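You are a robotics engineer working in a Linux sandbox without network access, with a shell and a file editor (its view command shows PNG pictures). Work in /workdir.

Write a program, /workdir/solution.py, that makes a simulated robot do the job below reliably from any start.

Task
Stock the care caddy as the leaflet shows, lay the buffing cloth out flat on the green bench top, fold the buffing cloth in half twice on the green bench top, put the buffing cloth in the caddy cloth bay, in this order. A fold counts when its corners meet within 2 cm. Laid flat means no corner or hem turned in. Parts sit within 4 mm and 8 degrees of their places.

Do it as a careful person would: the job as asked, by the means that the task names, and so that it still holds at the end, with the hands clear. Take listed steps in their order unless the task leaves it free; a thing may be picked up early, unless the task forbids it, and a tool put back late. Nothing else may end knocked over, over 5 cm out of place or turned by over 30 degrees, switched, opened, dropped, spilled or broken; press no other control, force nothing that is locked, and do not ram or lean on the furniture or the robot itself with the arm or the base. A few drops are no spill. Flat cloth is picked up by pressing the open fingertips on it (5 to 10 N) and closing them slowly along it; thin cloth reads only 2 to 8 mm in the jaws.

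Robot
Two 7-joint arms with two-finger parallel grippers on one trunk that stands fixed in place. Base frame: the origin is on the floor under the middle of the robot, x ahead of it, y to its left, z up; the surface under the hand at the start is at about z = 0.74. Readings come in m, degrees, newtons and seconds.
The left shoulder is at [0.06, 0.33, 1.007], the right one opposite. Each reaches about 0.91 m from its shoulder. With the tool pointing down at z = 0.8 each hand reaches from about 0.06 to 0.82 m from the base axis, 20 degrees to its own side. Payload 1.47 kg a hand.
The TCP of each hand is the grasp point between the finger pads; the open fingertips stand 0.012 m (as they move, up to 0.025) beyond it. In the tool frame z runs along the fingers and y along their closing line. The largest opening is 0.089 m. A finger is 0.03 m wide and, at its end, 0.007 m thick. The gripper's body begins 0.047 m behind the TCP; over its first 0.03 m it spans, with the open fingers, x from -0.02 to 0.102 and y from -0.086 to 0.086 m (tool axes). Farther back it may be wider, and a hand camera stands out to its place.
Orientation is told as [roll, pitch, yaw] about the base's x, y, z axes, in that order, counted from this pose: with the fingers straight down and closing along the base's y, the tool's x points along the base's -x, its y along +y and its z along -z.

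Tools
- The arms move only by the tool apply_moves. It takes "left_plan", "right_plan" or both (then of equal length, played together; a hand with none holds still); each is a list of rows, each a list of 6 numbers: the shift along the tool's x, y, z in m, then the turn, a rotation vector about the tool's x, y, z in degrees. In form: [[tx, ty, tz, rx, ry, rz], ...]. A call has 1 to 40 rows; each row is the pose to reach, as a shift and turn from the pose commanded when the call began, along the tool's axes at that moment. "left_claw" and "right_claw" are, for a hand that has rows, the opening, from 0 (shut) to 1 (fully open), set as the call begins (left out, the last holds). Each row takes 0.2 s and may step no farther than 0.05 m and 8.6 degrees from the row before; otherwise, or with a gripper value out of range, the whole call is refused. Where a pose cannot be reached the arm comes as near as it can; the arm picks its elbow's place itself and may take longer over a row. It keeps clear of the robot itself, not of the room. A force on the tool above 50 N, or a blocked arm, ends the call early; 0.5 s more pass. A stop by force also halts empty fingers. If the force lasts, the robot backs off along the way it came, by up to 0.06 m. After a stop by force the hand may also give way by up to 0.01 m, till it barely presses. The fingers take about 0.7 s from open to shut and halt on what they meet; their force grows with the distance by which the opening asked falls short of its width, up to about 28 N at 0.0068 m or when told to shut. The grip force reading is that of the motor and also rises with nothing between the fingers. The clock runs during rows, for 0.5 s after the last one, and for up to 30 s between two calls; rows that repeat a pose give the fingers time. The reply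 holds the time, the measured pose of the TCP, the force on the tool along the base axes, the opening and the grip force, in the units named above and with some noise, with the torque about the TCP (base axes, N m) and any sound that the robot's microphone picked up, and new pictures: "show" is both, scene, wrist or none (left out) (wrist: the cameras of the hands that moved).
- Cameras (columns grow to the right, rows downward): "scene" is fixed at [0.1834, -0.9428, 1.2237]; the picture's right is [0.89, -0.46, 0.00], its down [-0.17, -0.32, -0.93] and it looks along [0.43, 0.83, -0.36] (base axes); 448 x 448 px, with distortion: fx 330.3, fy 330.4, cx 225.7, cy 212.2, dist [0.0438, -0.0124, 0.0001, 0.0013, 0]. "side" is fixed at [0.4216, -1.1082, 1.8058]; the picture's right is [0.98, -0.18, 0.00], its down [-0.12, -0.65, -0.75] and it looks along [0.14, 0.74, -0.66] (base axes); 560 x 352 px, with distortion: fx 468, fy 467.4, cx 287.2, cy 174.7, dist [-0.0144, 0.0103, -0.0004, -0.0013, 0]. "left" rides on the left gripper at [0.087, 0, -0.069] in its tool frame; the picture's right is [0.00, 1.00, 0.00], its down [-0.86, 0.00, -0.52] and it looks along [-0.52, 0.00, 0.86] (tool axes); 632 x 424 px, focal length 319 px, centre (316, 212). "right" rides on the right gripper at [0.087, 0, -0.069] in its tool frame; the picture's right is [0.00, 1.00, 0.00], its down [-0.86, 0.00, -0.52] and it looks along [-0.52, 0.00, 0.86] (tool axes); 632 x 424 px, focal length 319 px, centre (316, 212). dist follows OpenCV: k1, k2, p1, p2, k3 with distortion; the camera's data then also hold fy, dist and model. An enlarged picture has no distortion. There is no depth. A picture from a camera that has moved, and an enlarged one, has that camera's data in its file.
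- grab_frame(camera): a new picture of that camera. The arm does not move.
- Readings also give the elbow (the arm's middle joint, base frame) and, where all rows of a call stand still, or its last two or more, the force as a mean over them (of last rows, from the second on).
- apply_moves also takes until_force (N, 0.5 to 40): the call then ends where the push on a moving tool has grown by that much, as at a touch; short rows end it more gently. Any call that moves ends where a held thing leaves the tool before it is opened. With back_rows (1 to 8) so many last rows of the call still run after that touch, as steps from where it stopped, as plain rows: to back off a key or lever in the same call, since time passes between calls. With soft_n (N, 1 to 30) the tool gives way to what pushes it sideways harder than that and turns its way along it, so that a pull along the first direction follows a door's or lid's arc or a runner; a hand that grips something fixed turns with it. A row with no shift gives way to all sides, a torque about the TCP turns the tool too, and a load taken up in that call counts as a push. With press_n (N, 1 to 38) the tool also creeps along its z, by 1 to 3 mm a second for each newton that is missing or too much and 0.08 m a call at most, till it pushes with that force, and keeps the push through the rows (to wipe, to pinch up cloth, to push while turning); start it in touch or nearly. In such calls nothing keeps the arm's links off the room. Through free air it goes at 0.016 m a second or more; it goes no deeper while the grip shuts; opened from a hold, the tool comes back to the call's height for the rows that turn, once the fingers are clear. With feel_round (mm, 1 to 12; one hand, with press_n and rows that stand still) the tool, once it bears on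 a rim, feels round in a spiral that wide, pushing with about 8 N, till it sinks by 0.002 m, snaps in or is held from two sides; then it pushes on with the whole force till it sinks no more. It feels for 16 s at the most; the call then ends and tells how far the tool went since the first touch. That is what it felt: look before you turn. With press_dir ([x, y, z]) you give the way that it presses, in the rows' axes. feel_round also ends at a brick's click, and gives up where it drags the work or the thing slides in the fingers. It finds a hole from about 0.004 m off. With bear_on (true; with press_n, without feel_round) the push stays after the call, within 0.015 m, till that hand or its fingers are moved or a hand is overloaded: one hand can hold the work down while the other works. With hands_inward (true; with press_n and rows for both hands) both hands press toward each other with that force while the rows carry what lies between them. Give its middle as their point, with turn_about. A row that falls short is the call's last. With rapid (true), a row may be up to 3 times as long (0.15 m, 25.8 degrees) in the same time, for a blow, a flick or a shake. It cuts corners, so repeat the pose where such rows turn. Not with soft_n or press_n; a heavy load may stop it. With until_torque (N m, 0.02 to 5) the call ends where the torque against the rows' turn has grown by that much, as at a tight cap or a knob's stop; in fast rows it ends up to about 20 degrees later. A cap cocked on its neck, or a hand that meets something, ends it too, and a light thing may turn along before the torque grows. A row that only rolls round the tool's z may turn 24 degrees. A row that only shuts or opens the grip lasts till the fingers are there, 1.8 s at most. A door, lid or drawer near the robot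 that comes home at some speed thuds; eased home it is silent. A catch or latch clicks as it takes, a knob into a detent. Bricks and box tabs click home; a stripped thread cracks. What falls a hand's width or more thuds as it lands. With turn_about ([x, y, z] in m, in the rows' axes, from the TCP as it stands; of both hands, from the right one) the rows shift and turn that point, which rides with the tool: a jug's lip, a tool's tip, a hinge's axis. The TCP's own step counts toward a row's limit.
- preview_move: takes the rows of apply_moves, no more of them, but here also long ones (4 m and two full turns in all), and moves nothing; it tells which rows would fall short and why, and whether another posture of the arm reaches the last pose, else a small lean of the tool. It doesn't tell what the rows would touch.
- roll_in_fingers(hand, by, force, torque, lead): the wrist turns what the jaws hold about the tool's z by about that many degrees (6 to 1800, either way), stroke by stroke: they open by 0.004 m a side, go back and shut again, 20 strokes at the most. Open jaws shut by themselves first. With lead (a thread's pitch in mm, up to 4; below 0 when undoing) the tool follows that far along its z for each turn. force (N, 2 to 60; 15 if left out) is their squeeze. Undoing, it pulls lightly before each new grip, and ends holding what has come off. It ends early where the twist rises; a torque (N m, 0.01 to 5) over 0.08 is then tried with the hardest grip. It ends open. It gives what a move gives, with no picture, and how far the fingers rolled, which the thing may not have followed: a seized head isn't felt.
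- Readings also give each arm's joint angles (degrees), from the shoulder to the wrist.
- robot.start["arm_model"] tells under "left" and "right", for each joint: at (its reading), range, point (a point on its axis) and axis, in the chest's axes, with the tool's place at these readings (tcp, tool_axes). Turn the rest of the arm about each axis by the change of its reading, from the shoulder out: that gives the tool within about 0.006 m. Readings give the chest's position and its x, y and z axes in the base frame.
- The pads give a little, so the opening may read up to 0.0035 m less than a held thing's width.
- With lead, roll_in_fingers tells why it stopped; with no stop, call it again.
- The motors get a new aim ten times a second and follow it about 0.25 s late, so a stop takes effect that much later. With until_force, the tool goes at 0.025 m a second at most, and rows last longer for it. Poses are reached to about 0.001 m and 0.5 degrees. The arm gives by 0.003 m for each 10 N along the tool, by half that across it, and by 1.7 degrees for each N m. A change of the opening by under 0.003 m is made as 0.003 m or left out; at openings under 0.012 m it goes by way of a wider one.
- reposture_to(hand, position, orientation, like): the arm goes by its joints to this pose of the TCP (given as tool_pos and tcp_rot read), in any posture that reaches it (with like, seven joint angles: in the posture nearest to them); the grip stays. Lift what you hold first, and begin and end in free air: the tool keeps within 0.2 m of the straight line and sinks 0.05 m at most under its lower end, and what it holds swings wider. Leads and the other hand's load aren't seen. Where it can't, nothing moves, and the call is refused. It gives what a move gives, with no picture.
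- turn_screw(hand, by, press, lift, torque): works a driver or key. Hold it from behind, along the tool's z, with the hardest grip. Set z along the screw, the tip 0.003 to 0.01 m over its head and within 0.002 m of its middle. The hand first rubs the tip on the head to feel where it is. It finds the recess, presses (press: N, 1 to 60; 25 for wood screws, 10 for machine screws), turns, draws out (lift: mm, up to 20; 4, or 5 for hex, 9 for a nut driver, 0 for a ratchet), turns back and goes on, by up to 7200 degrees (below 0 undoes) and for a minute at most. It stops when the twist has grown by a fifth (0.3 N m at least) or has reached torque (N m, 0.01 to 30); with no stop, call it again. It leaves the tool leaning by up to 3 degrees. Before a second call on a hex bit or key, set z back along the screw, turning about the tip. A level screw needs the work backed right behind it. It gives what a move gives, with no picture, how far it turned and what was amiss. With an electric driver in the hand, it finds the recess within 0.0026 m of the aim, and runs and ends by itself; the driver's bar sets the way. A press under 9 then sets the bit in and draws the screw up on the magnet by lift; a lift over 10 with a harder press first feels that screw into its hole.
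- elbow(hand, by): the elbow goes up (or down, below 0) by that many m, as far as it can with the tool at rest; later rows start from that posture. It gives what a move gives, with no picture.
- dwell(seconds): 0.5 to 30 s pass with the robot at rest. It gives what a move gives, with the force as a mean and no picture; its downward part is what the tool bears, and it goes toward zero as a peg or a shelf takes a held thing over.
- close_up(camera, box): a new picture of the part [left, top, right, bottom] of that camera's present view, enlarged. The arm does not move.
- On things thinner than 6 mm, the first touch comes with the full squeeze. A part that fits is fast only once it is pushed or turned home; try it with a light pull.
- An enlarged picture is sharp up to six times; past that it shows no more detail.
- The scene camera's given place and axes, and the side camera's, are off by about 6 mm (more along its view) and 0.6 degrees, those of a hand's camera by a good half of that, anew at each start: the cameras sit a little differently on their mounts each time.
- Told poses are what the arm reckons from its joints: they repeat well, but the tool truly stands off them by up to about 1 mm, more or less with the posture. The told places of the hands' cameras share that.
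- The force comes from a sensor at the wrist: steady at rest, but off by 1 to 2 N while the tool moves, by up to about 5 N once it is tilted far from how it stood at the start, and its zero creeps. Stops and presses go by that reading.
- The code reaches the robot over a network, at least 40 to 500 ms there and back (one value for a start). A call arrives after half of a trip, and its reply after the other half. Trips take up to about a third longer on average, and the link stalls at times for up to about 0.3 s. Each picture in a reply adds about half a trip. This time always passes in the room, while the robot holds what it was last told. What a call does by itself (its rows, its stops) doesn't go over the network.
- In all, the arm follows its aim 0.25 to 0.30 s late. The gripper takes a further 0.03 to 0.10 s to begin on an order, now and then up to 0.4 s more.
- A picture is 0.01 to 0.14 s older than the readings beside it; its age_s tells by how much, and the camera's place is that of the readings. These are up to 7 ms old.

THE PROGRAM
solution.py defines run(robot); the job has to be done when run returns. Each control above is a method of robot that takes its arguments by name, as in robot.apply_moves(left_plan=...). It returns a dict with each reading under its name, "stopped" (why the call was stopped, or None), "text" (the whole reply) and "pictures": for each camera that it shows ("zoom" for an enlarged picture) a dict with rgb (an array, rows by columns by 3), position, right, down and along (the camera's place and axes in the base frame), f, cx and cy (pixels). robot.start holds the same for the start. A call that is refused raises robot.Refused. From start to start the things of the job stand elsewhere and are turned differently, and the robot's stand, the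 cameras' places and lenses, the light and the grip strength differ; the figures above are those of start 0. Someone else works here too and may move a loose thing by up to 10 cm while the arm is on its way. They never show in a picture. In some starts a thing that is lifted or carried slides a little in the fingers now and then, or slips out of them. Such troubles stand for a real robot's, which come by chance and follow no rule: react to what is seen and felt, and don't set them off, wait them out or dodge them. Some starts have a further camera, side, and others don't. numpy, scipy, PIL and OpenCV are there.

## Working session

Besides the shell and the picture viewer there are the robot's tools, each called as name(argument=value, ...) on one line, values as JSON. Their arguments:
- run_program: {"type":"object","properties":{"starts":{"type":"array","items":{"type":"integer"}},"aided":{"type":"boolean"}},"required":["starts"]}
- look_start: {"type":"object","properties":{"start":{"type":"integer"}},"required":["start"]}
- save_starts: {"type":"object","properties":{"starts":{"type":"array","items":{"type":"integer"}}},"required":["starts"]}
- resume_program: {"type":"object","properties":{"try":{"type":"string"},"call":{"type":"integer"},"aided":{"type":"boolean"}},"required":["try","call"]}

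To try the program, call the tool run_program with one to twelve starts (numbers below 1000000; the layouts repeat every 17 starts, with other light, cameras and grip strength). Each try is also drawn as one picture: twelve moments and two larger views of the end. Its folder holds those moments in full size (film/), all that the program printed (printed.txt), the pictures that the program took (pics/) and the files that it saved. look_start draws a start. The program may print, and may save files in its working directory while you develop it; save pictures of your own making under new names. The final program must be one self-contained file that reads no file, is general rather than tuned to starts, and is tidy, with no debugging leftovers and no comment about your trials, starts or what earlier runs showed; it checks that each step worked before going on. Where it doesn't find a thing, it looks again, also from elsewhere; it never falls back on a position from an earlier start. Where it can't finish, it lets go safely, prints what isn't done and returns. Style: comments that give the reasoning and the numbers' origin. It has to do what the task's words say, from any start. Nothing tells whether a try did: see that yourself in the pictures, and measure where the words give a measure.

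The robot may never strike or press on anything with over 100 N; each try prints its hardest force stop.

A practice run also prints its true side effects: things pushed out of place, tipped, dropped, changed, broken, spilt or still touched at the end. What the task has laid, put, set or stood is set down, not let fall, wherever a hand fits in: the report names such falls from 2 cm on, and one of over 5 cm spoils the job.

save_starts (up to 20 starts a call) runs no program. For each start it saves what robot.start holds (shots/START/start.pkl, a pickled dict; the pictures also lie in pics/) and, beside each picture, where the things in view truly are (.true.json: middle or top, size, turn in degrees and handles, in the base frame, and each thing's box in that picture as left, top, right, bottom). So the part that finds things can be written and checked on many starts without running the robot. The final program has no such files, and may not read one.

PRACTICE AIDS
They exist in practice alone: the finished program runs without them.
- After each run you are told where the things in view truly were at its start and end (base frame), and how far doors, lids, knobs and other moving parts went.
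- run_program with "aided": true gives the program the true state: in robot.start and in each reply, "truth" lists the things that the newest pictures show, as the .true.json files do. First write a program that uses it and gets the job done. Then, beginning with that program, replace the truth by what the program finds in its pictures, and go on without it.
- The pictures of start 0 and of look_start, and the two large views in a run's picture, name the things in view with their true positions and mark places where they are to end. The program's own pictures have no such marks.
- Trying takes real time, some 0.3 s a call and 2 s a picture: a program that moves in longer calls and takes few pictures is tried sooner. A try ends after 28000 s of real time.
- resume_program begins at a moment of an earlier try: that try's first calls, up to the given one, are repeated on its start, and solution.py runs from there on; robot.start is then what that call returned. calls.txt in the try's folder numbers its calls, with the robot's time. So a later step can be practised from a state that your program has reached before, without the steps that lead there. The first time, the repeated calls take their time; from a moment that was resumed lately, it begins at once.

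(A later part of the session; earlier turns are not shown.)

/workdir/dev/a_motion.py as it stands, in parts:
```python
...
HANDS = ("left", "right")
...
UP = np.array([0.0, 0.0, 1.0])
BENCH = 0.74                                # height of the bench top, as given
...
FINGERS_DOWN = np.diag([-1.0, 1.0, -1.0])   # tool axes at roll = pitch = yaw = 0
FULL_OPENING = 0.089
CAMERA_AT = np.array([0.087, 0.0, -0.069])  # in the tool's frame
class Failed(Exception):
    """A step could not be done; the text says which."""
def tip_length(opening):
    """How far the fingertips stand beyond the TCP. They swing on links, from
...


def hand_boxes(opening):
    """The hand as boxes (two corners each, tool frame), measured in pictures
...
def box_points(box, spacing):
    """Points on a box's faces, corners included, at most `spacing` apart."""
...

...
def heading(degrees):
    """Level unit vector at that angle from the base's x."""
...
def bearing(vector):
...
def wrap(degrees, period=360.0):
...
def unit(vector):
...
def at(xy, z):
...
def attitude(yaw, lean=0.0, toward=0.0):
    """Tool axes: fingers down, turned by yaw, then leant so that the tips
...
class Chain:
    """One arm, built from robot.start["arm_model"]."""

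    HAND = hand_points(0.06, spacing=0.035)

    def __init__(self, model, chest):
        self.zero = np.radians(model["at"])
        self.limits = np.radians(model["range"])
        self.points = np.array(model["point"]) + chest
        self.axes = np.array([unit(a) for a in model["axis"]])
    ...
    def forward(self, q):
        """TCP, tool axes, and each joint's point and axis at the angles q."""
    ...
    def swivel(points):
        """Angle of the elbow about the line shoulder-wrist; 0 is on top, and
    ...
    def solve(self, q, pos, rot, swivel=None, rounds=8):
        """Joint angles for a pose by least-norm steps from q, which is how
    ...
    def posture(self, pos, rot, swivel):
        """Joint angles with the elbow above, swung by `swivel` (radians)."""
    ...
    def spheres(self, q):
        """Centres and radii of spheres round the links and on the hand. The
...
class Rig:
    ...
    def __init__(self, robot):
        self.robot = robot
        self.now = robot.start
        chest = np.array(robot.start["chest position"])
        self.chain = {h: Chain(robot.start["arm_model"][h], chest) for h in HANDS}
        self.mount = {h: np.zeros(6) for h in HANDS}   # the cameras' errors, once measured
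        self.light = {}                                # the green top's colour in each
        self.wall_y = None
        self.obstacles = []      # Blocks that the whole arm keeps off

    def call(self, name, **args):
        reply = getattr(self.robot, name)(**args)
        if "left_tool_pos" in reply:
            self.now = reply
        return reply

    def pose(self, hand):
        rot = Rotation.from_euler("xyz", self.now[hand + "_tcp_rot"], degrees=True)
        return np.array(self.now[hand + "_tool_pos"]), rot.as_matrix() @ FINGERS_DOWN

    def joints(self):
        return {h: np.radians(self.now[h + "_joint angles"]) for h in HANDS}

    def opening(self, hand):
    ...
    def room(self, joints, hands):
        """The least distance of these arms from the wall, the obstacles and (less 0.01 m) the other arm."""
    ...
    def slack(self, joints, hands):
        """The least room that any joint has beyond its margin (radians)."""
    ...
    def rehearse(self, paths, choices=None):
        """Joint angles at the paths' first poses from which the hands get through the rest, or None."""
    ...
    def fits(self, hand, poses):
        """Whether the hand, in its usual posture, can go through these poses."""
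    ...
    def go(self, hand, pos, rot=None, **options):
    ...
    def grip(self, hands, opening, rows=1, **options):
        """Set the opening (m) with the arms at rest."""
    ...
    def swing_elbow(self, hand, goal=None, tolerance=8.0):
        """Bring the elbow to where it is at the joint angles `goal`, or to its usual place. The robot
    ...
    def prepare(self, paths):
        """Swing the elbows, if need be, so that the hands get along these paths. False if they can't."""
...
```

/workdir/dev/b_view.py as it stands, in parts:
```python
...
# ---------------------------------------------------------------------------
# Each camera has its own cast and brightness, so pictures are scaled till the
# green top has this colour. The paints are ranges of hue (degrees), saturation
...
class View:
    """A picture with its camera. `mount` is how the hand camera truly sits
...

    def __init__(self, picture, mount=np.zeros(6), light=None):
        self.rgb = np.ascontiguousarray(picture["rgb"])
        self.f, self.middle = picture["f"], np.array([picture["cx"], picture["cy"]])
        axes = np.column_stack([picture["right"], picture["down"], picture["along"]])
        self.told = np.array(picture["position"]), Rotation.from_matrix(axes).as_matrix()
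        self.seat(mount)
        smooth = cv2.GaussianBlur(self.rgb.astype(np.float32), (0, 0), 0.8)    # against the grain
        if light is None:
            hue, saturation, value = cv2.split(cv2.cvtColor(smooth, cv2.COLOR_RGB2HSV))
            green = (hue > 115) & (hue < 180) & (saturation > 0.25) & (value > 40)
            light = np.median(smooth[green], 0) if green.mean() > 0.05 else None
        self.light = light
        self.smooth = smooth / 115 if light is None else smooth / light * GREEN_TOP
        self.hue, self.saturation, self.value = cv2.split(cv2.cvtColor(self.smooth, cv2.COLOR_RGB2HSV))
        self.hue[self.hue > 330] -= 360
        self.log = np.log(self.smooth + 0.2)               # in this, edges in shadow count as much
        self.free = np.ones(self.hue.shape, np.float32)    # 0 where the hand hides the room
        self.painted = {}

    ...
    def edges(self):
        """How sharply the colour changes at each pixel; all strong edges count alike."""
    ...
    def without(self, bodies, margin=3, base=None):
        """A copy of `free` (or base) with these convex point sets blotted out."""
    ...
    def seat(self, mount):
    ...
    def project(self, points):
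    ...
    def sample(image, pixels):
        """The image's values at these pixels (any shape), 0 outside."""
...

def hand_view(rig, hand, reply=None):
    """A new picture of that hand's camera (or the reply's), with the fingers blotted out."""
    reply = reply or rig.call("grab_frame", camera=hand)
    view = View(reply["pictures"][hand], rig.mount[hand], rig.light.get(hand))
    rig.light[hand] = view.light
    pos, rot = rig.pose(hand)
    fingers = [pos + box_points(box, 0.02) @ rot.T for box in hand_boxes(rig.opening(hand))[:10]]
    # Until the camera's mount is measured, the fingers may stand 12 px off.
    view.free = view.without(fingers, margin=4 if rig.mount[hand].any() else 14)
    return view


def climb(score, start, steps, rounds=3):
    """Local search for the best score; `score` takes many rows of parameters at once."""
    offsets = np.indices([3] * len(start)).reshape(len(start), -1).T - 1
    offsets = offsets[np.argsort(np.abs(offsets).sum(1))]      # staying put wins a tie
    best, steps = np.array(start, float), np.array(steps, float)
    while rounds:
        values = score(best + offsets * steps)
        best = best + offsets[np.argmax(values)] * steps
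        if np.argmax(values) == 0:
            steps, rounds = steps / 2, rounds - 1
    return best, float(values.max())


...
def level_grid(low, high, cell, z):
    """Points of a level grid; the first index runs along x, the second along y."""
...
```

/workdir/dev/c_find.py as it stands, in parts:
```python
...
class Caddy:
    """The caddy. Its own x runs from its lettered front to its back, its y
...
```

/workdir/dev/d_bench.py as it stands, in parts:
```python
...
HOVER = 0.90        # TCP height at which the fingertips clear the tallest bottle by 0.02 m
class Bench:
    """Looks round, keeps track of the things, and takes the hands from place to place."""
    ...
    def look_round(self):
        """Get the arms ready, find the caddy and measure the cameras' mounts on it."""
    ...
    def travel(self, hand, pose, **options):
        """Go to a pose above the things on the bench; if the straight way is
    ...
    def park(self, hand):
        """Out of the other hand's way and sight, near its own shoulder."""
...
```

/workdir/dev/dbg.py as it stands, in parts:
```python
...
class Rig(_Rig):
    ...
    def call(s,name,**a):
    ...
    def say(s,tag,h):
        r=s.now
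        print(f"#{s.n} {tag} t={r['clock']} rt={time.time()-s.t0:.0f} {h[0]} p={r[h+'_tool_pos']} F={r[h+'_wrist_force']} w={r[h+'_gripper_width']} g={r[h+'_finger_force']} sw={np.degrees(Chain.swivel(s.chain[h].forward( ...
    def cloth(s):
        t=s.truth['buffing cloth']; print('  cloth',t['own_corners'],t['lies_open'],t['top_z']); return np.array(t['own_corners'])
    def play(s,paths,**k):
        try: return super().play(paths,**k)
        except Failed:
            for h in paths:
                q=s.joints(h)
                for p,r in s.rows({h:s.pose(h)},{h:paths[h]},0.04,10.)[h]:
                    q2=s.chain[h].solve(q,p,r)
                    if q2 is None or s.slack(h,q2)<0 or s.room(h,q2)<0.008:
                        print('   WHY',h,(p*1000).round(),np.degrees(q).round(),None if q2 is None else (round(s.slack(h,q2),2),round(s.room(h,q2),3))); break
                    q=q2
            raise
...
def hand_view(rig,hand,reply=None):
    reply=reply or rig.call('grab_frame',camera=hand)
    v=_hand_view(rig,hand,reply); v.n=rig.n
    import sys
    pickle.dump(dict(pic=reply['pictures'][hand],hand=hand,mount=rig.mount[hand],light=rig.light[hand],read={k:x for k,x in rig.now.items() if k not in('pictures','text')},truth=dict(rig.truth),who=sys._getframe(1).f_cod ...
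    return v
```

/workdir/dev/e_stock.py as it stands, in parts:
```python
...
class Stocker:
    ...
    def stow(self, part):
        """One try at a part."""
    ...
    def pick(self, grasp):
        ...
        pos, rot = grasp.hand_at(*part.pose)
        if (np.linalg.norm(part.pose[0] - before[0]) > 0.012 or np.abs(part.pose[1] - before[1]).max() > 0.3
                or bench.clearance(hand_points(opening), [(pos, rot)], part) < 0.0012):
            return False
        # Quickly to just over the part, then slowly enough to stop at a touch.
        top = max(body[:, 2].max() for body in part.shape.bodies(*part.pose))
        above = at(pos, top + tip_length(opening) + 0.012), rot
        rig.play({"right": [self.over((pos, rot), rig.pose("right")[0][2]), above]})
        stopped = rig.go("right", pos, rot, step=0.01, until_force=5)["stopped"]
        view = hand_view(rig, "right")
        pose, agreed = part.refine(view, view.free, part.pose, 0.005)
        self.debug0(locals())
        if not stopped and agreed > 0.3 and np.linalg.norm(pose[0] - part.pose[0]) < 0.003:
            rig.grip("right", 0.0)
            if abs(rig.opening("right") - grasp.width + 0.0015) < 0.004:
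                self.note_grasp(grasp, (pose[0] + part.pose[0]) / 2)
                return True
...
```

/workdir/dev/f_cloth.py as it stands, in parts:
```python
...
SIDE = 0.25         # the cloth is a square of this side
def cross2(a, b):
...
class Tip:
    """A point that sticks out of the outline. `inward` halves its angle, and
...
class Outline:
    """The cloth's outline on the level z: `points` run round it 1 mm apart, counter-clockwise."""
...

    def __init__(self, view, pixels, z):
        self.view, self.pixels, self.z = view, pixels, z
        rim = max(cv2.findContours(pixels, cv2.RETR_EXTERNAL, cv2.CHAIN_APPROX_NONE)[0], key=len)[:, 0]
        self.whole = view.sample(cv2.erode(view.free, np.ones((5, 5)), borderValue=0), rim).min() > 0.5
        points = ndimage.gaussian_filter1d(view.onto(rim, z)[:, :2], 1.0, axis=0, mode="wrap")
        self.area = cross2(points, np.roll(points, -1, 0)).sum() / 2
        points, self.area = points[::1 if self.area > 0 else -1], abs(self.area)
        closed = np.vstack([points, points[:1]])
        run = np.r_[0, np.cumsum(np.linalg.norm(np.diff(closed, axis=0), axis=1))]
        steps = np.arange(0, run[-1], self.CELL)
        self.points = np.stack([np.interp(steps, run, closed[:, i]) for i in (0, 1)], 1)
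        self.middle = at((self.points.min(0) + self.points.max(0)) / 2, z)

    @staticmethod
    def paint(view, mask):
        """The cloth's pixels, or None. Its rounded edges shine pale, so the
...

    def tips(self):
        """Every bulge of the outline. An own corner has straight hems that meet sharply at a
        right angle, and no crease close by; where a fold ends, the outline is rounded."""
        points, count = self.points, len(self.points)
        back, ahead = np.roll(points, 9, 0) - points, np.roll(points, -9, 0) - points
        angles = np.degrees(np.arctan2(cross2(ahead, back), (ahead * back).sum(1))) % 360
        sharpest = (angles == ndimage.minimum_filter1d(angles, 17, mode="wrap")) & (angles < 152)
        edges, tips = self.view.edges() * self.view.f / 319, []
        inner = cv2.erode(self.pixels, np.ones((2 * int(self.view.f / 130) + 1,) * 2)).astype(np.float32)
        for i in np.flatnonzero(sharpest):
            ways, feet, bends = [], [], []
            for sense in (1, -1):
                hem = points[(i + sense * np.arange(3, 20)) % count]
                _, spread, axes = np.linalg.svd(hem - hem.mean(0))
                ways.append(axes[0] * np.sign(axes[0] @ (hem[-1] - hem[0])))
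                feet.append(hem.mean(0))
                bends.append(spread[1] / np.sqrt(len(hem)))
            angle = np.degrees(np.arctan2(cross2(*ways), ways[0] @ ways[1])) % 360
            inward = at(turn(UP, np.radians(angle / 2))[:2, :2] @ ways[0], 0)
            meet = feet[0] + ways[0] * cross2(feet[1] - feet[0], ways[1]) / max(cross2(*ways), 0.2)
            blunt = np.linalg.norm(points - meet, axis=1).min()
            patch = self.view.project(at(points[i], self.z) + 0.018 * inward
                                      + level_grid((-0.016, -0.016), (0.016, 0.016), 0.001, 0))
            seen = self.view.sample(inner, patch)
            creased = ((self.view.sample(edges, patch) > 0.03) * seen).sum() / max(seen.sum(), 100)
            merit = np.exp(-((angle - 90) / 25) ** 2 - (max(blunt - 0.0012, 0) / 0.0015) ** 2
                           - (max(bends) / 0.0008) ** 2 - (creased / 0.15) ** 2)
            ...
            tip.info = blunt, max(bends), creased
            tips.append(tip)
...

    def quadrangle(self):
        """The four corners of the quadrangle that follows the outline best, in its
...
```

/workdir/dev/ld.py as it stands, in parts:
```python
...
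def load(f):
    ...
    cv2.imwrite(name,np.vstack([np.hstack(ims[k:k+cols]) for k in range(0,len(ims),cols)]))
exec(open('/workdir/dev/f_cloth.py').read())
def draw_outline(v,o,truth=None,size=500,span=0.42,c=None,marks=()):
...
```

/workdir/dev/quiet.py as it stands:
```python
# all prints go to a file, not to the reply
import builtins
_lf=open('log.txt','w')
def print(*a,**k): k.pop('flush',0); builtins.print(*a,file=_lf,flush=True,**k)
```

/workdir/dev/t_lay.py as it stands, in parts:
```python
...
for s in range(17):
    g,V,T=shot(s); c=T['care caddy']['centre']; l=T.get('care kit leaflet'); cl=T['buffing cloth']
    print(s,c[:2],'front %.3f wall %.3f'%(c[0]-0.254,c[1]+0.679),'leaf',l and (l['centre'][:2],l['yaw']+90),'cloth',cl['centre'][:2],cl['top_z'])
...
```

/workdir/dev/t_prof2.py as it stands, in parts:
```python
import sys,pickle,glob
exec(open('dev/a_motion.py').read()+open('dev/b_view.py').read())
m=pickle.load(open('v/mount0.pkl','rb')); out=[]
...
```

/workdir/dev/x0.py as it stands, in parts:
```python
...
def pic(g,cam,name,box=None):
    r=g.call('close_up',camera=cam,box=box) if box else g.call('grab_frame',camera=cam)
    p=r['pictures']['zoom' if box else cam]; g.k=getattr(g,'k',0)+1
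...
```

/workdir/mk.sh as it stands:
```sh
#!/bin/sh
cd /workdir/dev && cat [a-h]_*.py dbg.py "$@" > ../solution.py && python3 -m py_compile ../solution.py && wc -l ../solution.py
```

```bash
cd /workdir && python3 - <<'E'
p='dev/b_view.py'; s=open(p).read()
a=s.index('def hand_view('); b=s.index('def climb(')
s=s[:a]+'''def hand_view(rig, hand, reply=None):
    """A new picture of that hand's camera (or the reply's), with the fingers blotted out."""
    reply = reply or rig.call("grab_frame", camera=hand)
    if "zoom" in reply["pictures"]:         # an enlarged picture is exposed on its own
        view = View(reply["pictures"]["zoom"], rig.mount[hand], spare_light=rig.light.get(hand))
    else:
        view = View(reply["pictures"][hand], rig.mount[hand], rig.light.get(hand))
        rig.light[hand] = view.light
    pos, rot = rig.pose(hand)
    fingers = [pos + box_points(box, 0.02) @ rot.T for box in hand_boxes(rig.opening(hand))[:10]]
    # Until the camera's mount is measured, the fingers may stand 12 px off.
    view.free = view.without(fingers, margin=4 if rig.mount[hand].any() else 14)
    return view


'''+s[b:]
s=s.replace("def __init__(self, picture, mount=np.zeros(6), light=None):","def __init__(self, picture, mount=np.zeros(6), light=None, spare_light=None):").replace("if green.mean() > 0.05 else None","if green.mean() > 0.05 else spare_light")
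open(p,'w').write(s)

p='dev/f_cloth.py'; s=open(p).read()
a=s.index('        edges, tips = self.view.edges()'); b=s.index('        for i in np.flatnonzero(sharpest)')
s=s[:a]+"        tips = []\n"+s[b:]
a=s.index('            patch = self.view.project(at(points[i]'); b=s.index('            merit = np.exp')
s=s[:a]+"            creased = self.creased(at(points[i], self.z) + 0.018 * inward)\n"+s[b:]
s=s.replace('''    def tips(self):''','''    def creased(self, point, radius=0.018):
        """The share of the cloth round this point that is a hem or crease lying over other cloth. There
        the brightness changes by over 3 % in a millimetre; on smooth cloth by half that at most."""
        patch = self.view.project(point + level_grid((-radius,) * 2, (radius,) * 2, 0.0005, 0))
        bright = cv2.GaussianBlur(self.view.sample(self.view.log, patch)[..., :2].mean(2), (0, 0), 1.4)
        inner = cv2.erode(self.view.sample(self.pixels, patch), cv2.getStructuringElement(cv2.MORPH_ELLIPSE, (13, 13)))
        return ((np.hypot(*np.gradient(bright)) > 0.015) * inner).sum() / max(inner.sum(), 400)

    def tips(self):''')
s=s.replace("self.middle = at((self.points.min(0) + self.points.max(0)) / 2, z)","self.middle = at((self.points.min(0) + self.points.max(0)) / 2, z)")
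s=s.replace("if tip is None: pass","")
s=s.replace("        for i in np.flatnonzero(sharpest):","        clear = self.view.sample(self.sight, self.view.project(np.c_[points, np.full(count, self.z)])) > 0.99\n        for i in np.flatnonzero(sharpest & ndimage.minimum_filter1d(clear, 21, mode=\"wrap\")):")
s=s.replace('''    def __init__(self, view, pixels, z):
        self.view, self.pixels, self.z = view, pixels, z
''','''    def __init__(self, view, pixels, mask, z):
        self.view, self.pixels, self.z = view, pixels, z
        self.sight = cv2.erode(mask, np.ones((5, 5)), borderValue=0)
''').replace("view.sample(cv2.erode(view.free, np.ones((5, 5)), borderValue=0), rim).min() > 0.5","view.sample(self.sight, rim).min() > 0.5")
open(p,'w').write(s)
E
cat > dev/g_cloth.py <<'E'


# ---------------------------------------------------------------------------
# Handling the cloth
# ---------------------------------------------------------------------------
def fingertips(point, rot):
    """The hand's pose with its nearly shut fingertips at that point."""
    return point - tip_length(0.01) * rot[:, 2] + 0.014 * abs(rot[2, 0]) * UP, rot


class Cloth:
    BITE = 0.03         # the fingers are set down this far apart
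    INSET = 0.022       # and this far inside a hem, so that both stand on the cloth
    PRESS = 6.0         # N, of the 5 to 10 that the task gives
    LOW = BENCH + 0.005

    def __init__(self, bench):
        self.bench, self.rig = bench, bench.rig
        # The free green top: between the caddy and the wall, from the front edge back.
        caddy = bench.caddy
        self.right = max(caddy.point((s * Caddy.HALF[0], Caddy.HALF[1]), 0)[1] for s in (1, -1))
        self.front = bench.front if bench.front is not None else caddy.pose[0] - 0.25
        self.near = max(self.front + 0.02, 0.33)
        self.middle = np.array([self.near + SIDE / 2, self.right + 0.04 + SIDE / 2, BENCH])
        self.spot = self.middle + (0.08, 0.05, 0)
        self.holding = {}

    # -- seeing -------------------------------------------------------------------
    def viewpoint(self, spot):
        """A pose of the right hand whose camera has the spot 0.45 m below it and 12 degrees above
        its axis, which is the middle of what the fingers leave free."""
        for aside, lean, yaw in sorted(itertools.product((0, 0.08, 0.16, 0.24), (20, 30, 40, 10), (180, 205)),
                                       key=lambda o: np.hypot(o[0], 0.008 * (o[1] - 20))):
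            rot = attitude(yaw, lean, yaw + 180)
            eye = at(spot, BENCH + 0.45) + 0.45 * np.tan(np.radians(lean - 19)) * heading(yaw) - (0, aside, 0)
            pose = eye - rot @ CAMERA_AT, rot
            if self.rig.fits("right", [pose]):
                return pose
        raise Failed("the right hand cannot get its camera over the cloth")

    def outline(self, view, z, in_bay):
        rig, caddy = self.rig, self.bench.caddy
        centres, radii = rig.chain["left"].spheres(rig.joints()["left"])
        pos, rot = rig.pose("left")
        cube = np.indices((2, 2, 2)).reshape(3, -1).T * 2 - 1
        bodies = [c + r * cube for c, r in zip(centres, radii) if r]
        bodies += [pos + box_points(box, 0.05) @ rot.T for box in hand_boxes(rig.opening("left"))]
        if not in_bay:
            bodies.append(np.array([caddy.point(c[:2] * Caddy.HALF, BENCH + 0.017 * (1 + c[2])) for c in cube]))
        mask = view.without(bodies, base=self.bench.mask(view))
        pixels = Outline.paint(view, mask)
        return None if pixels is None else Outline(view, pixels, mask, z)

    def look(self, z=BENCH + 0.002, in_bay=False):
        """The cloth's outline, from above and enlarged."""
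        bench, rig = self.bench, self.rig
        if "left" not in self.holding:
            bench.park("left")
        for spot in (self.spot, self.middle, self.middle + (0.1, 0.15, 0), self.middle + (0, -0.25, 0)):
            for _ in range(2):
                bench.travel("right", self.viewpoint(spot), grip=FULL_OPENING, hold=1)
                view = hand_view(rig, "right")
                outline = self.outline(view, z, in_bay)
                if outline is None:
                    break
                if outline.whole or np.linalg.norm((outline.middle - spot)[:2]) < 0.06:
                    self.spot = outline.middle
                    rows, columns = np.nonzero(outline.pixels)
                    box = np.clip([columns.min() - 14, rows.min() - 14, columns.max() + 14, rows.max() + 14],
                                  0, view.rgb.shape[1::-1] * 2)
                    view = hand_view(rig, "right", rig.call("close_up", camera="right", box=box.tolist()))
                    return self.outline(view, z, in_bay) or outline
                spot = outline.middle
        raise Failed("the cloth is not to be seen")

    # -- the hands' moves -----------------------------------------------------------
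    def reach(self, hand, point, yaw, level=False):
        """The pose with the fingertips at the point, leant as little as the arm's reach allows. Where both
        fingertips have to be `level`, it leans only about the closing line. None if out of reach."""
        rig, outward = self.rig, at(point - self.rig.chain[hand].shoulder, 0)
        toward = bearing(outward) + 180 * (np.linalg.norm(outward) < 0.45)
        if level:
            toward = yaw + 180 * (abs(wrap(toward - yaw)) > 90)
        for lean in (0, 10, 20, 30):
            pose = fingertips(point, attitude(yaw, lean, toward))
            q = rig.chain[hand].posture(*pose, rig.SWIVELS[hand][0])
            if q is not None and rig.slack({hand: q}, [hand]) > 0.04:
                return pose
        return None

    def route(self, hand, points, closing, turned=0.0):
        """Ways for a hand to pinch at the first point, closing along that heading, and then to go
        through the others, turned by so many degrees. Each begins above the first point."""
        routes = []
        for skew in (0, 20, -20, 45, -45):
            for yaw in (closing + skew + 90, closing + skew - 90):
                first = self.reach(hand, points[0], yaw, level=True)
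                if first is not None:
                    rest = [self.reach(hand, point, yaw + turned) for point in points[1:]]
                    above = self.reach(hand, at(points[0], HOVER - 0.04), yaw)
                    if above is not None and None not in rest:
                        routes.append([above, first] + rest)
            if len(routes) > 2:
                break
        return routes

    def plan(self, routes):
        """Of each hand's routes, the first that go together, and the joint angles to begin them with."""
        for order in sorted(itertools.product(*(range(len(r)) for r in routes.values())), key=sum):
            paths = {hand: routes[hand][i] for hand, i in zip(routes, order)}
            joints = self.rig.rehearse(paths)
            if joints is not None:
                return paths, joints
        return None

    def pinch(self, paths, joints, bite=BITE):
        """Go down on the cloth at the paths' second poses and pinch it up. False if a hand got none."""
        bench, rig = self.bench, self.rig
        hands = [hand for hand in HANDS[::-1] if hand in paths and hand not in self.holding]
        if hands == ["left"]:
            bench.park("right")
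        for hand in hands:
            bench.travel(hand, paths[hand][0], grip=bite)
        for hand in paths:
            rig.swing_elbow(hand, joints[hand])
        down = {hand: paths[hand][1] for hand in hands}
        rig.play({hand: [(pos + 0.016 * UP, rot)] for hand, (pos, rot) in down.items()}, step=0.03)
        rig.play({hand: [(pos + 0.003 * UP, rot)] for hand, (pos, rot) in down.items()}, step=0.005, until_force=4)
        rig.grip(hands, bite, rows=4, press_n=self.PRESS)
        self.debug("pressed", hands)
        rig.grip(hands, 0.0, rows=5, press_n=self.PRESS)
        self.debug("shut", hands)
        self.holding.update(down)
        return self.held()

    def held(self):
        """Empty jaws shut to under 0.5 mm. If a hand has lost the cloth, the other sets it down too."""
        if all(self.rig.opening(hand) > 0.0008 for hand in self.holding):
            return True
        self.let_go()
        return False

    def carry(self, paths, **options):
        """Move the hands that hold the cloth; False, with the cloth let go, if that fails."""
        if not self.rig.prepare(paths):
            raise Failed("the arms have no clear way with the cloth")
        self.rig.play(paths, **{"step": 0.03, **options})
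        self.debug("carried", list(paths))
        return self.held()

    def let_go(self):
        """Lower what is held to the bench, open, and lift the hands off."""
        rig, hands = self.rig, list(self.holding)
        poses = {hand: rig.pose(hand) for hand in hands}
        if max(pos[2] for pos, _ in poses.values()) > BENCH + 0.07:
            poses = {hand: fingertips(at(pos, BENCH + 0.035), rot) for hand, (pos, rot) in poses.items()}
            if rig.prepare({hand: [pose] for hand, pose in poses.items()}):
                rig.play({hand: [pose] for hand, pose in poses.items()}, step=0.03)
        rig.grip(hands, 0.035, rows=2)
        self.holding = {}
        rig.play({hand: [(rig.pose(hand)[0] + 0.06 * UP, rig.pose(hand)[1])] for hand in hands}, step=0.02)

    def fingertip(self, hand):
        pos, rot = self.rig.pose(hand)
        return pos + tip_length(0.01) * rot[:, 2]

    # -- laying it out flat ----------------------------------------------------------
    def fan_out(self, tips):
        """Lift the cloth by one of these tips till it hangs free, and trail it along the bench toward
        the wall. It then lies as a fan, with its far corners toward the right hand. The left keeps hold."""
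        length = SIDE * np.sqrt(2)
        end = np.array([max(self.front + 0.14, 0.44), min(self.rig.wall_y - 0.12, self.right + length + 0.04), self.LOW])
        start = np.array([max(self.front + 0.10, 0.38), self.right + 0.01, BENCH + length + 0.01])
        for tip in tips:
            point = at(tip.point + self.INSET * tip.inward, BENCH)
            points = [point, at(0.5 * (point + start), BENCH + 0.2), start,
                      at(end + 0.1 * (start - end), BENCH + 0.025), end]
            closing = bearing(tip.inward) + self.variant("fan", 0)
            turned = wrap(270 - bearing(tip.inward), 180)
            plan = self.plan({"left": self.route("left", points, closing, turned)})
            if plan is not None:
                path = plan[0]["left"]
                self.spot = (start + end) / 2
                return (self.pinch(*plan) and self.carry({"left": path[2:4]}, hold=2)
                        and self.carry({"left": path[4:]}))
        raise Failed("the left hand cannot get at the cloth")

    def lay_points(self, left, right, body, span):
        """Where the hands go that hold at these points, to lay the cloth, whose `body` is at that point, in
        its place: side by side they lift it clear, then trail it forward or back, so that it stays the same way up."""
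        way = -np.sign(cross2(right - left, body - left)) or 1.0
        turned = wrap(-90 - bearing(right - left))
        end = self.middle + (way * (SIDE / 2 - self.INSET), 0, self.LOW - BENCH)
        start = at(end - (way * (SIDE + 0.02), 0, 0), BENCH + SIDE + 0.01)
        start[0] = np.clip(start[0], 0.29, self.front + 0.33)
        middles = [start, at(end - (way * 0.05, 0, 0), BENCH + 0.025), end]
        return {hand: [point, at(point + 0.3 * (start - (left + right) / 2), BENCH + 0.12)]
                + [m + (0, side * span / 2, 0) for m in middles]
                for hand, point, side in (("left", left, 1), ("right", right, -1))}, turned

    def stretch_and_lay(self, paths):
        """Both hands hold the cloth. Lift it, draw it taut between them, and lay it down."""
        rig = self.rig
        if not self.carry({hand: path[2:4] for hand, path in paths.items()}):
            return
        pos, rot = rig.pose("left")
        span = pos[1] - rig.pose("right")[0][1]
        rig.go("left", pos + (0, max(SIDE * 1.3 - span, 0.01), 0), rot, step=0.005, until_force=3.5)
        self.debug("stretched", HANDS)
        wider = np.array([0, (rig.pose("left")[0][1] - pos[1] - 0.004) / 2, 0])
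        self.span = span + 2 * wider[1]
        if self.held() and self.carry({hand: [(p + side * wider, r) for p, r in paths[hand][3:]]
                                       for hand, side in zip(HANDS, (1, -1))}):
            self.let_go()
        self.spot = self.middle

    def spread_fan(self, outline):
        """The left hand holds the fan's point. The right takes a corner next to that one, if it shows,
        or else some point of the far hem: laid from there, one of the two side corners lies open."""
        rig, left = self.rig, at(self.fingertip("left"), BENCH)
        hem = SIDE - 0.7 * self.INSET

        def promise(tip):
            return (0.15 + tip.merit) * (0.1 + np.exp(-((np.linalg.norm(tip.point - left) - hem) / 0.025) ** 2))

        for tip in sorted((t for t in outline.tips() if np.linalg.norm(t.point - left) > 0.19), key=promise, reverse=True):
            right = at(tip.point + self.INSET * tip.inward, BENCH)
            points, turned = self.lay_points(left, right, outline.centre, np.linalg.norm(right - left) - 0.01)
            yaw = bearing(-rig.pose("left")[1][:, 0]) + turned
            held = [rig.pose("left")] * 2 + [self.reach("left", p, yaw) for p in points["left"][1:]]
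            plan = None not in held and self.plan({"left": [held], "right": self.route(
                "right", points["right"], bearing(tip.inward), turned)})
            if plan:
                self.debug("chose", [], tip.point)
                if self.pinch(*plan):
                    self.stretch_and_lay(plan[0])
                return
        self.let_go()

    def corner_pinch(self, corner, other, body):
        """Point and closing heading for a corner: square to the hem toward the `other` corner."""
        along = unit(at(other - corner, 0))
        across = np.cross(UP, along) * np.sign(cross2(along, body - corner))
        if self.variant("corner", 0):
            return at(corner + 0.017 * (along + across), BENCH), bearing(along + across)
        return at(corner + 0.014 * along + self.INSET * across, BENCH), bearing(across)

    def lay_by_hem(self, outline):
        """If two corners a side apart lie open, lay the cloth out by them. False if there are none in reach."""
        tips, pairs = outline.tips(), []
        for a, b in itertools.permutations(tips, 2):
            way = unit(b.point - a.point)
            angles = np.degrees(np.arccos(np.clip([a.inward @ way, -b.inward @ way], -1, 1)))
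            length = np.linalg.norm(b.point - a.point)
            if (way[1] < -0.4 and SIDE - 0.05 < length < SIDE + 0.012 and np.abs(angles - 45).max() < 35
                    and cross2(way, a.inward) * cross2(way, b.inward) > 0 and min(a.merit, b.merit) > 0.15):
                pairs.append((a.merit * b.merit * -way[1], a, b))
        for _, a, b in sorted(pairs, key=lambda p: -p[0]):
            body = a.point + a.inward
            grips = {"left": self.corner_pinch(a.point, b.point, body), "right": self.corner_pinch(b.point, a.point, body)}
            left, right = grips["left"][0], grips["right"][0]
            points, turned = self.lay_points(left, right, body, np.linalg.norm(right - left) - 0.005)
            plan = self.plan({hand: self.route(hand, points[hand], grips[hand][1], turned) for hand in HANDS})
            if plan is not None:
                self.debug("chose", [], a.point, b.point)
                if self.pinch(*plan):
                    self.stretch_and_lay(plan[0])
                return True
        return False

    def flat_corners(self, outline):
        corners, stray = outline.quadrangle()
        sides = np.linalg.norm(corners - np.roll(corners, 1, 0), axis=1)
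        self.debug("sides", [], sides, stray, outline.area ** 0.5)
        if outline.whole and stray < 0.008 and sides.min() > 0.97 * sides.max() and sides.min() > 0.9 * SIDE:
            return corners
        return None

    def lay_flat(self):
        """Gives the corners of the cloth once it lies flat."""
        far = None
        for _ in range(self.variant("rounds", 14)):
            outline = self.look()
            corners = self.flat_corners(outline)
            if corners is not None:
                return corners
            if self.lay_by_hem(outline):
                continue
            # What sticks out farthest is likeliest to be a corner; all the more at a fan's far end.
            apex = outline.centre if far is None else far
            tips = sorted(outline.tips(), key=lambda t: -np.linalg.norm(t.point - apex) - 0.06 * t.merit)
            far = None
            if self.fan_out(tips):
                outline, left = self.look(), self.fingertip("left")
                length = np.linalg.norm(outline.points - left[:2], axis=1).max()
                self.debug("length", [], length)
                if length > 1.19 * SIDE:
                    self.spread_fan(outline)
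                else:
                    far = left
                    self.let_go()
        raise Failed("the cloth does not lie flat")

    # -- folding ----------------------------------------------------------------------
    def fold_points(self, start, end, rise=0.4):
        length = np.linalg.norm(end - start)
        return [start] + [at(start + s * (end - start), BENCH + h * rise * length)
                          for s, h in ((0.3, 0.8), (0.5, 1.0), (0.75, 0.75))] + [at(end, BENCH + 0.010)]

    def first_fold(self, corners):
        order = np.argsort(corners[:, 0])
        near, far = (sorted(corners[i], key=lambda c: -c[1]) for i in (order[:2], order[2:]))
        routes = {}
        for i, hand in enumerate(HANDS):
            start, closing = self.corner_pinch(near[i], near[1 - i], far[i])
            end, _ = self.corner_pinch(far[i], far[1 - i], near[i])
            routes[hand] = self.route(hand, self.fold_points(start, end), closing)
        plan = self.plan(routes)
        if plan is None:
            raise Failed("the hands cannot get at the cloth's corners")
        if self.pinch(*plan) and self.carry({h: p[2:] for h, p in plan[0].items()}, step=0.02):
            self.let_go()

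    def second_fold(self, corners):
        order = np.argsort(corners[:, 1])
        right, left = corners[order[:2]].mean(0), corners[order[2:]].mean(0)
        way = unit(right - left)
        points = self.fold_points(at(left + self.INSET * way, BENCH), at(right - self.INSET * way, BENCH))
        points[-1][2] += 0.005
        plan = self.plan({"left": self.route("left", points, bearing(way))})
        if plan is None:
            raise Failed("the hand cannot get at the cloth's end")
        if self.pinch(*plan) and self.carry({"left": plan[0]["left"][2:]}, step=0.02):
            self.let_go()

    def put_away(self, corners):
        caddy = self.bench.caddy
        middle, bay = at(corners.mean(0), BENCH), caddy.point(Caddy.BAY, Caddy.BAY_FLOOR + 0.012)
        side = bearing(corners[1] - corners[0] + corners[2] - corners[3])
        closing = wrap(side, 90) + self.variant("bay", 90)
        points = [middle, at(middle, BENCH + 0.13), at(bay, BENCH + 0.13), bay]
        plan = self.plan({"right": self.route("right", points, closing, wrap(np.degrees(caddy.pose[2]) - side, 90))})
        if plan is None:
            raise Failed("the hand cannot get at the folded cloth")
        path = plan[0]["right"]
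        if self.pinch(*plan, bite=0.045) and self.carry({"right": path[2:4]}, step=0.02) and self.carry({"right": path[4:]}, step=0.015):
            self.let_go()
        self.spot = bay
E
python3 - <<'E'
p='/workdir/dev/f_cloth.py'; s=open(p).read()
s=s.replace("        self.middle = at((self.points.min(0) + self.points.max(0)) / 2, z)\n","""        self.middle = at((self.points.min(0) + self.points.max(0)) / 2, z)
        moments = cv2.moments(self.points.astype(np.float32) * 1000)
        self.centre = np.array([moments["m10"] / moments["m00"] / 1000, moments["m01"] / moments["m00"] / 1000, z])
""")
open(p,'w').write(s)
p='/workdir/dev/dbg.py'; s=open(p).read()
s=s.replace("s.joints(h))[2]","s.joints()[h])[2]")
a=s.index("            for h in paths:\n                q=s.joints(h)"); b=s.index("            raise")
s=s[:a]+'''            J=s.joints(); rows=s.rows({h:s.pose(h) for h in paths},paths,0.04,10.)
            for ps in zip(*rows.values()):
                J2=dict(J,**{h:s.chain[h].solve(J[h],*p) for h,p in zip(rows,ps)}); bad=any(q is None for q in J2.values())
                if bad or s.slack(J2,rows)<0 or s.room(J2,rows)<0.008:
                    print('   WHY',list(rows),[(p[0]*1000).round() for p in ps],[np.degrees(q).round() for q in J.values()],None if bad else (round(s.slack(J2,rows),2),round(s.room(J2,rows),3))); break
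                J=J2
'''+s[b:]
s=s.replace("pic=reply['pictures'][hand],","pic=reply['pictures'].get('zoom') or reply['pictures'][hand],").replace("light=rig.light[hand],","light=v.light,")
open(p,'w').write(s)
E
cat > dev/c1.py <<'E'
VAR={}
def _snap(s,tag):
    g=s.rig; cam='side' if 'side' in g.robot.start['pictures'] or getattr(g,'hasside',False) else 'scene'
    if not hasattr(g,'sv'): g.sv=View(g.robot.start['pictures'].get(cam) or g.call('grab_frame',camera=cam)['pictures'][cam])
    hs=list(s.holding) or None
    c=np.mean([s.fingertip(h) for h in hs],0) if hs else s.spot.copy(); c=(c+at(s.middle,(c[2]+BENCH)/2))/2
    u=g.sv.project(c); r=g.sv.f*0.22/np.linalg.norm(c-g.sv.pos); H,W=g.sv.rgb.shape[:2]
    u=np.clip(u,[1.5*r,r],[W-1.5*r,H-r])
    p=g.call('close_up',camera=cam,box=[int(u[0]-1.5*r),int(u[1]-r),int(u[0]+1.5*r),int(u[1]+r)])['pictures']['zoom']
    pickle.dump(dict(pic=p,truth=dict(g.truth)),open(f'x{g.n:03d}_{tag}.pkl','wb'))
def _cd(s,tag,hands,*a):
    r=s.rig.now; f=lambda v:np.round(np.array(v)*1e3).astype(int).tolist()
    print(f"#{s.rig.n} t={r['clock']:.0f} {tag}",*[f"{h[0]}{f(s.fingertip(h))} yaw{bearing(-s.rig.pose(h)[1][:,0])%360:.0f} ln{np.degrees(np.arccos(-s.rig.pose(h)[1][2,2])):.0f} sw{np.degrees(Chain.swivel(s.rig.chain[h].forward(s.rig.joints()[h])[2])):.0f} F{r[h+'_wrist_force']} w{r[h+'_gripper_width']*1e3:.1f}" for h in hands],*[f(x) for x in a])
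    if tag in SNAP: _snap(s,tag)
    if tag=='sides':
        t=s.rig.truth.get('buffing cloth')
        if t: print('    truth',f(t['own_corners']),t['lies_open'],t['top_z'])
SNAP=('carried','stretched')
Cloth.debug=_cd; Cloth.variant=lambda s,k,d:VAR.get(k,d)
def run(robot):
    b=Bench(robot); g=b.rig
    try:
        b.look_round(); print('cad',b.caddy.pose*[1e3,1e3,57.3],round(b.caddy.misfit,2),[p.key for p in b.parts if p.pose is None],b.front,g.wall_y)
        st=Stocker(b)
        for p in b.parts:
            for _ in range(3):
                if not p.seated and (p.pose is None or p.pose[0][1]>b.caddy.pose[1]+0.12): st.stow(p)
        k=int(abs(robot.start['left_tool_pos'][0])*1e4); VAR.update(fan=90*(k%2),bay=45+45*(k//2%2),rounds=6); print('CLOTH',g.n,VAR)
        c=Cloth(b); corners=c.lay_flat(); print('FLAT',g.n)
        c.first_fold(corners); o=c.look(BENCH+0.005); c.flat_corners(o); print('FOLD1',g.n)
        c.second_fold(o.quadrangle()[0]); o=c.look(BENCH+0.008); c.flat_corners(o); print('FOLD2',g.n)
        c.put_away(o.quadrangle()[0]); o=c.look(BENCH+0.014,True); c.flat_corners(o)
    except Exception: print(traceback.format_exc()[-900:])
    print('rt',round(time.time()-g.t0),g.now['clock'],[p.key for p in b.parts if not p.seated])
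E
./mk.sh quiet.py r1.py c1.py
cat > dev/fake.py <<'E'
# kinematic stand-in for the robot, for trying plans offline
import sys,pickle,glob,json,time
exec(''.join(open(f).read() for f in sorted(glob.glob('/workdir/dev/[a-h]_*.py'))))
np.set_printoptions(precision=3,suppress=True,linewidth=170)
class Fake:
    def __init__(s,n):
        s.start=pickle.load(open(f'/workdir/shots/{n}/start.pkl','rb')); s.T={}
        for f in glob.glob(f'/workdir/shots/{n}/pics/*.true.json'):
            for t in json.load(open(f))['things']: s.T[t['name']]=t
        s.ch={h:Chain(s.start['arm_model'][h],np.array(s.start['chest position'])) for h in HANDS}
        s.q={h:np.radians(s.start[h+'_joint angles']) for h in HANDS}; s.w={h:0.089 for h in HANDS}; s.t=0; s.rep=0
    def read(s):
        r=dict(stopped=None,text='',clock=s.t)
        for h in HANDS:
            p,R=s.ch[h].forward(s.q[h])[:2]
            r.update({h+'_tool_pos':p.tolist(),h+'_tcp_rot':Rotation.from_matrix(R@FINGERS_DOWN).as_euler('xyz',degrees=True).tolist(),h+'_joint angles':np.degrees(s.q[h]).tolist(),h+'_gripper_width':max(s.w[h],0.003),h+'_wrist_force':[0,0,0]})
        return r
    def apply_moves(s,**k):
        for h in HANDS:
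            if h+'_plan' in k:
                p,R=s.ch[h].forward(s.q[h])[:2]; rows=k[h+'_plan']
                if k.get('until_force')==3.5: rows=rows[:3]
                for row in rows:
                    q=s.ch[h].solve(s.q[h],p+R@row[:3],R@Rotation.from_rotvec(row[3:],degrees=True).as_matrix(),rounds=20); s.q[h]=s.q[h] if q is None else q
                if h+'_claw' in k: s.w[h]=k[h+'_claw']*0.089
        s.t+=0.2*len(rows)+0.7
        return s.read()
    def reposture_to(s,hand,position,orientation,like):
        s.q[hand]=np.radians(like); s.t+=2; s.rep+=1; return s.read()
def setup(n):
    r=Fake(n); b=Bench(r); g=b.rig; c=r.T['care caddy']['centre']; b.caddy=Caddy([c[0],c[1],0]); b.front=c[0]-0.254; g.wall_y=c[1]+0.667
    for p in b.parts: p.pose=p.seat(b.caddy); p.seated=True
    g.play({"left": [(g.pose("left")[0], attitude(150))],"right": [(g.pose("right")[0], attitude(-120))]})
    for h in HANDS: g.swing_elbow(h)
    b.park('left'); return r,b,g
E
cat > dev/t_plan.py <<'E'
exec(open('/workdir/dev/fake.py').read())
Cloth.variant=lambda s,k,d:d
def dbg(s,tag,hands,*a):
    if tag=='shut': print('  ',*[f"{h[0]}:yaw{bearing(-s.rig.pose(h)[1][:,0])%360:.0f} ln{np.degrees(np.arccos(-s.rig.pose(h)[1][2,2])):.0f} sw{np.degrees(Chain.swivel(s.rig.chain[h].forward(s.rig.joints()[h])[2])):.0f}" for h in hands],end='')
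Cloth.debug=dbg
class O: pass
def mk(tips,c):
    o=O(); o.tips=lambda:[Tip(at(p,BENCH),heading(a),90,1) for p,a in tips]; o.centre=at(c,BENCH); return o
for n in map(int,sys.argv[1:]):
    r,b,g=setup(n); c=Cloth(b); print('\nstart',n,round(c.front,3),round(c.right,3),end='')
    def look():
        if 'left' not in c.holding: b.park('left')
        P=c.viewpoint(c.spot); b.travel('right',P); print(' view',(P[0]+P[1]@CAMERA_AT-c.spot)[:2].round(2),end='')
    def step(name,f):
        t=time.time(); t1=r.t; k=r.rep; print('\n ',name,end='')
        try: look(); x=f()
        except Failed as e: print(' FAILED',e,end=''); c.holding={}
        else: print(' ->',x,end='')
        print(f' cpu{time.time()-t:.1f} sim{r.t-t1:.0f} rep{r.rep-k}',end='')
    h=np.array(r.T['buffing cloth']['centre']); m=c.middle; S=SIDE/2
    step('fan',lambda:c.fan_out(mk([(h+(0,0.1,0),280)],h).tips()))
    if c.holding:
        L=c.fingertip('left'); step('spread',lambda:c.spread_fan(mk([(L+(0.04,-0.23,0),135)],L+(0,-0.15,0))))
    C=[m+(-S,S,0),m+(-S,-S,0),m+(S,-S,0),m+(S,S,0)]
    step('near',lambda:c.lay_by_hem(mk([(C[0],-45),(C[1],45)],m)))
    step('far',lambda:c.lay_by_hem(mk([(C[3],225),(C[2],135)],m)))
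    step('fold1',lambda:c.first_fold(np.array(C)))
    step('fold2',lambda:c.second_fold(np.array([m+(0,S,0),m+(0,-S,0),C[2],C[3]])))
    step('bay',lambda:c.put_away(np.array([m,m+(0,-S,0),C[2],m+(S,0,0)])))
E
python3 dev/t_plan.py 0 14 12 15 11
```

```text
2171 ../solution.py

start 0 0.278 -0.036
  fan view [-0.01  0.  ] FAILED the left hand cannot get at the cloth cpu0.6 sim3 rep0
  near view [-0.01  0.  ]   r:yaw110 ln0 sw0 l:yaw90 ln0 sw-31 -> True cpu0.8 sim30 rep3
  far view [-0.01  0.  ]   r:yaw270 ln0 sw-4 l:yaw270 ln0 sw-31 -> True cpu0.8 sim35 rep2
  fold1 FAILED there is no clear way for the left arm cpu0.1 sim1 rep0
  fold2 FAILED there is no clear way for the left arm cpu0.1 sim0 rep0
  bay FAILED there is no clear way for the left arm cpu0.1 sim0 rep0
start 14 0.428 -0.036
  fan view [-0.01 -0.  ] FAILED the left hand cannot get at the cloth cpu0.6 sim4 rep0
  near view [-0.01 -0.  ]   r:yaw90 ln0 sw2 l:yaw90 ln0 sw-28 -> True cpu1.3 sim29 rep2
  far view [-0.01  0.  ]   r:yaw270 ln0 sw-14 l:yaw270 ln0 sw-45 -> True cpu0.9 sim45 rep5
  fold1 view [-0.01  0.  ]   r:yaw90 ln0 sw2 l:yaw90 ln0 sw-28 -> None cpu0.7 sim34 rep2
  fold2 view [-0.01  0.  ] FAILED the hand cannot get at the cloth's end cpu0.8 sim8 rep0
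  bay view [-0.01  0.  ]   r:yaw180 ln0 sw-5 -> None cpu0.6 sim23 rep2
start 12 0.278 0.164
  fan view [-0.01 -0.16] FAILED the left hand cannot get at the cloth cpu1.2 sim3 rep0
  near view [-0.01 -0.16]   r:yaw270 ln0 sw-13 l:yaw270 ln0 sw-9 -> True cpu1.9 sim29 rep2
  far view [-0.01 -0.08]   r:yaw270 ln10 sw-19 l:yaw270 ln0 sw-33 -> True cpu1.7 sim34 rep2
  fold1 view [-0.08 -0.04]   r:yaw270 ln0 sw1 l:yaw270 ln0 sw-9 -> None cpu1.1 sim40 rep5
  fold2 view [-0.08 -0.04] FAILED the hand cannot get at the cloth's end cpu0.8 sim8 rep0
  bay view [-0.08 -0.04]   r:yaw180 ln10 sw8 -> None cpu1.8 sim25 rep1
start 15 0.228 0.014
  fan view [-0.01 -0.  ] FAILED the left hand cannot get at the cloth cpu0.5 sim4 rep0
  near view [-0.01 -0.  ]   r:yaw110 ln0 sw-3 l:yaw90 ln0 sw-11 -> True cpu0.8 sim26 rep1
  far view [-0.01  0.  ]   r:yaw270 ln0 sw-17 l:yaw270 ln0 sw-33 -> True cpu0.8 sim35 rep2
  fold1 FAILED there is no clear way for the left arm cpu0.1 sim1 rep0
  fold2 FAILED there is no clear way for the left arm cpu0.1 sim0 rep0
  bay FAILED there is no clear way for the left arm cpu0.1 sim0 rep0
start 11 0.378 0.064
  fan view [-0.08 -0.04] FAILED the left hand cannot get at the cloth cpu0.8 sim3 rep0
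  near view [-0.08 -0.04]   r:yaw110 ln0 sw2 l:yaw90 ln0 sw-15 -> True cpu1.5 sim27 rep1
  far view [-0.01 -0.  ]   r:yaw270 ln0 sw-13 l:yaw270 ln0 sw-32 -> True cpu1.2 sim37 rep3
  fold1 FAILED there is no clear way for the left arm cpu0.2 sim7 rep3
  fold2 FAILED there is no clear way for the left arm cpu0.1 sim0 rep0
  bay FAILED there is no clear way for the left arm cpu0.1 sim0 rep0
```

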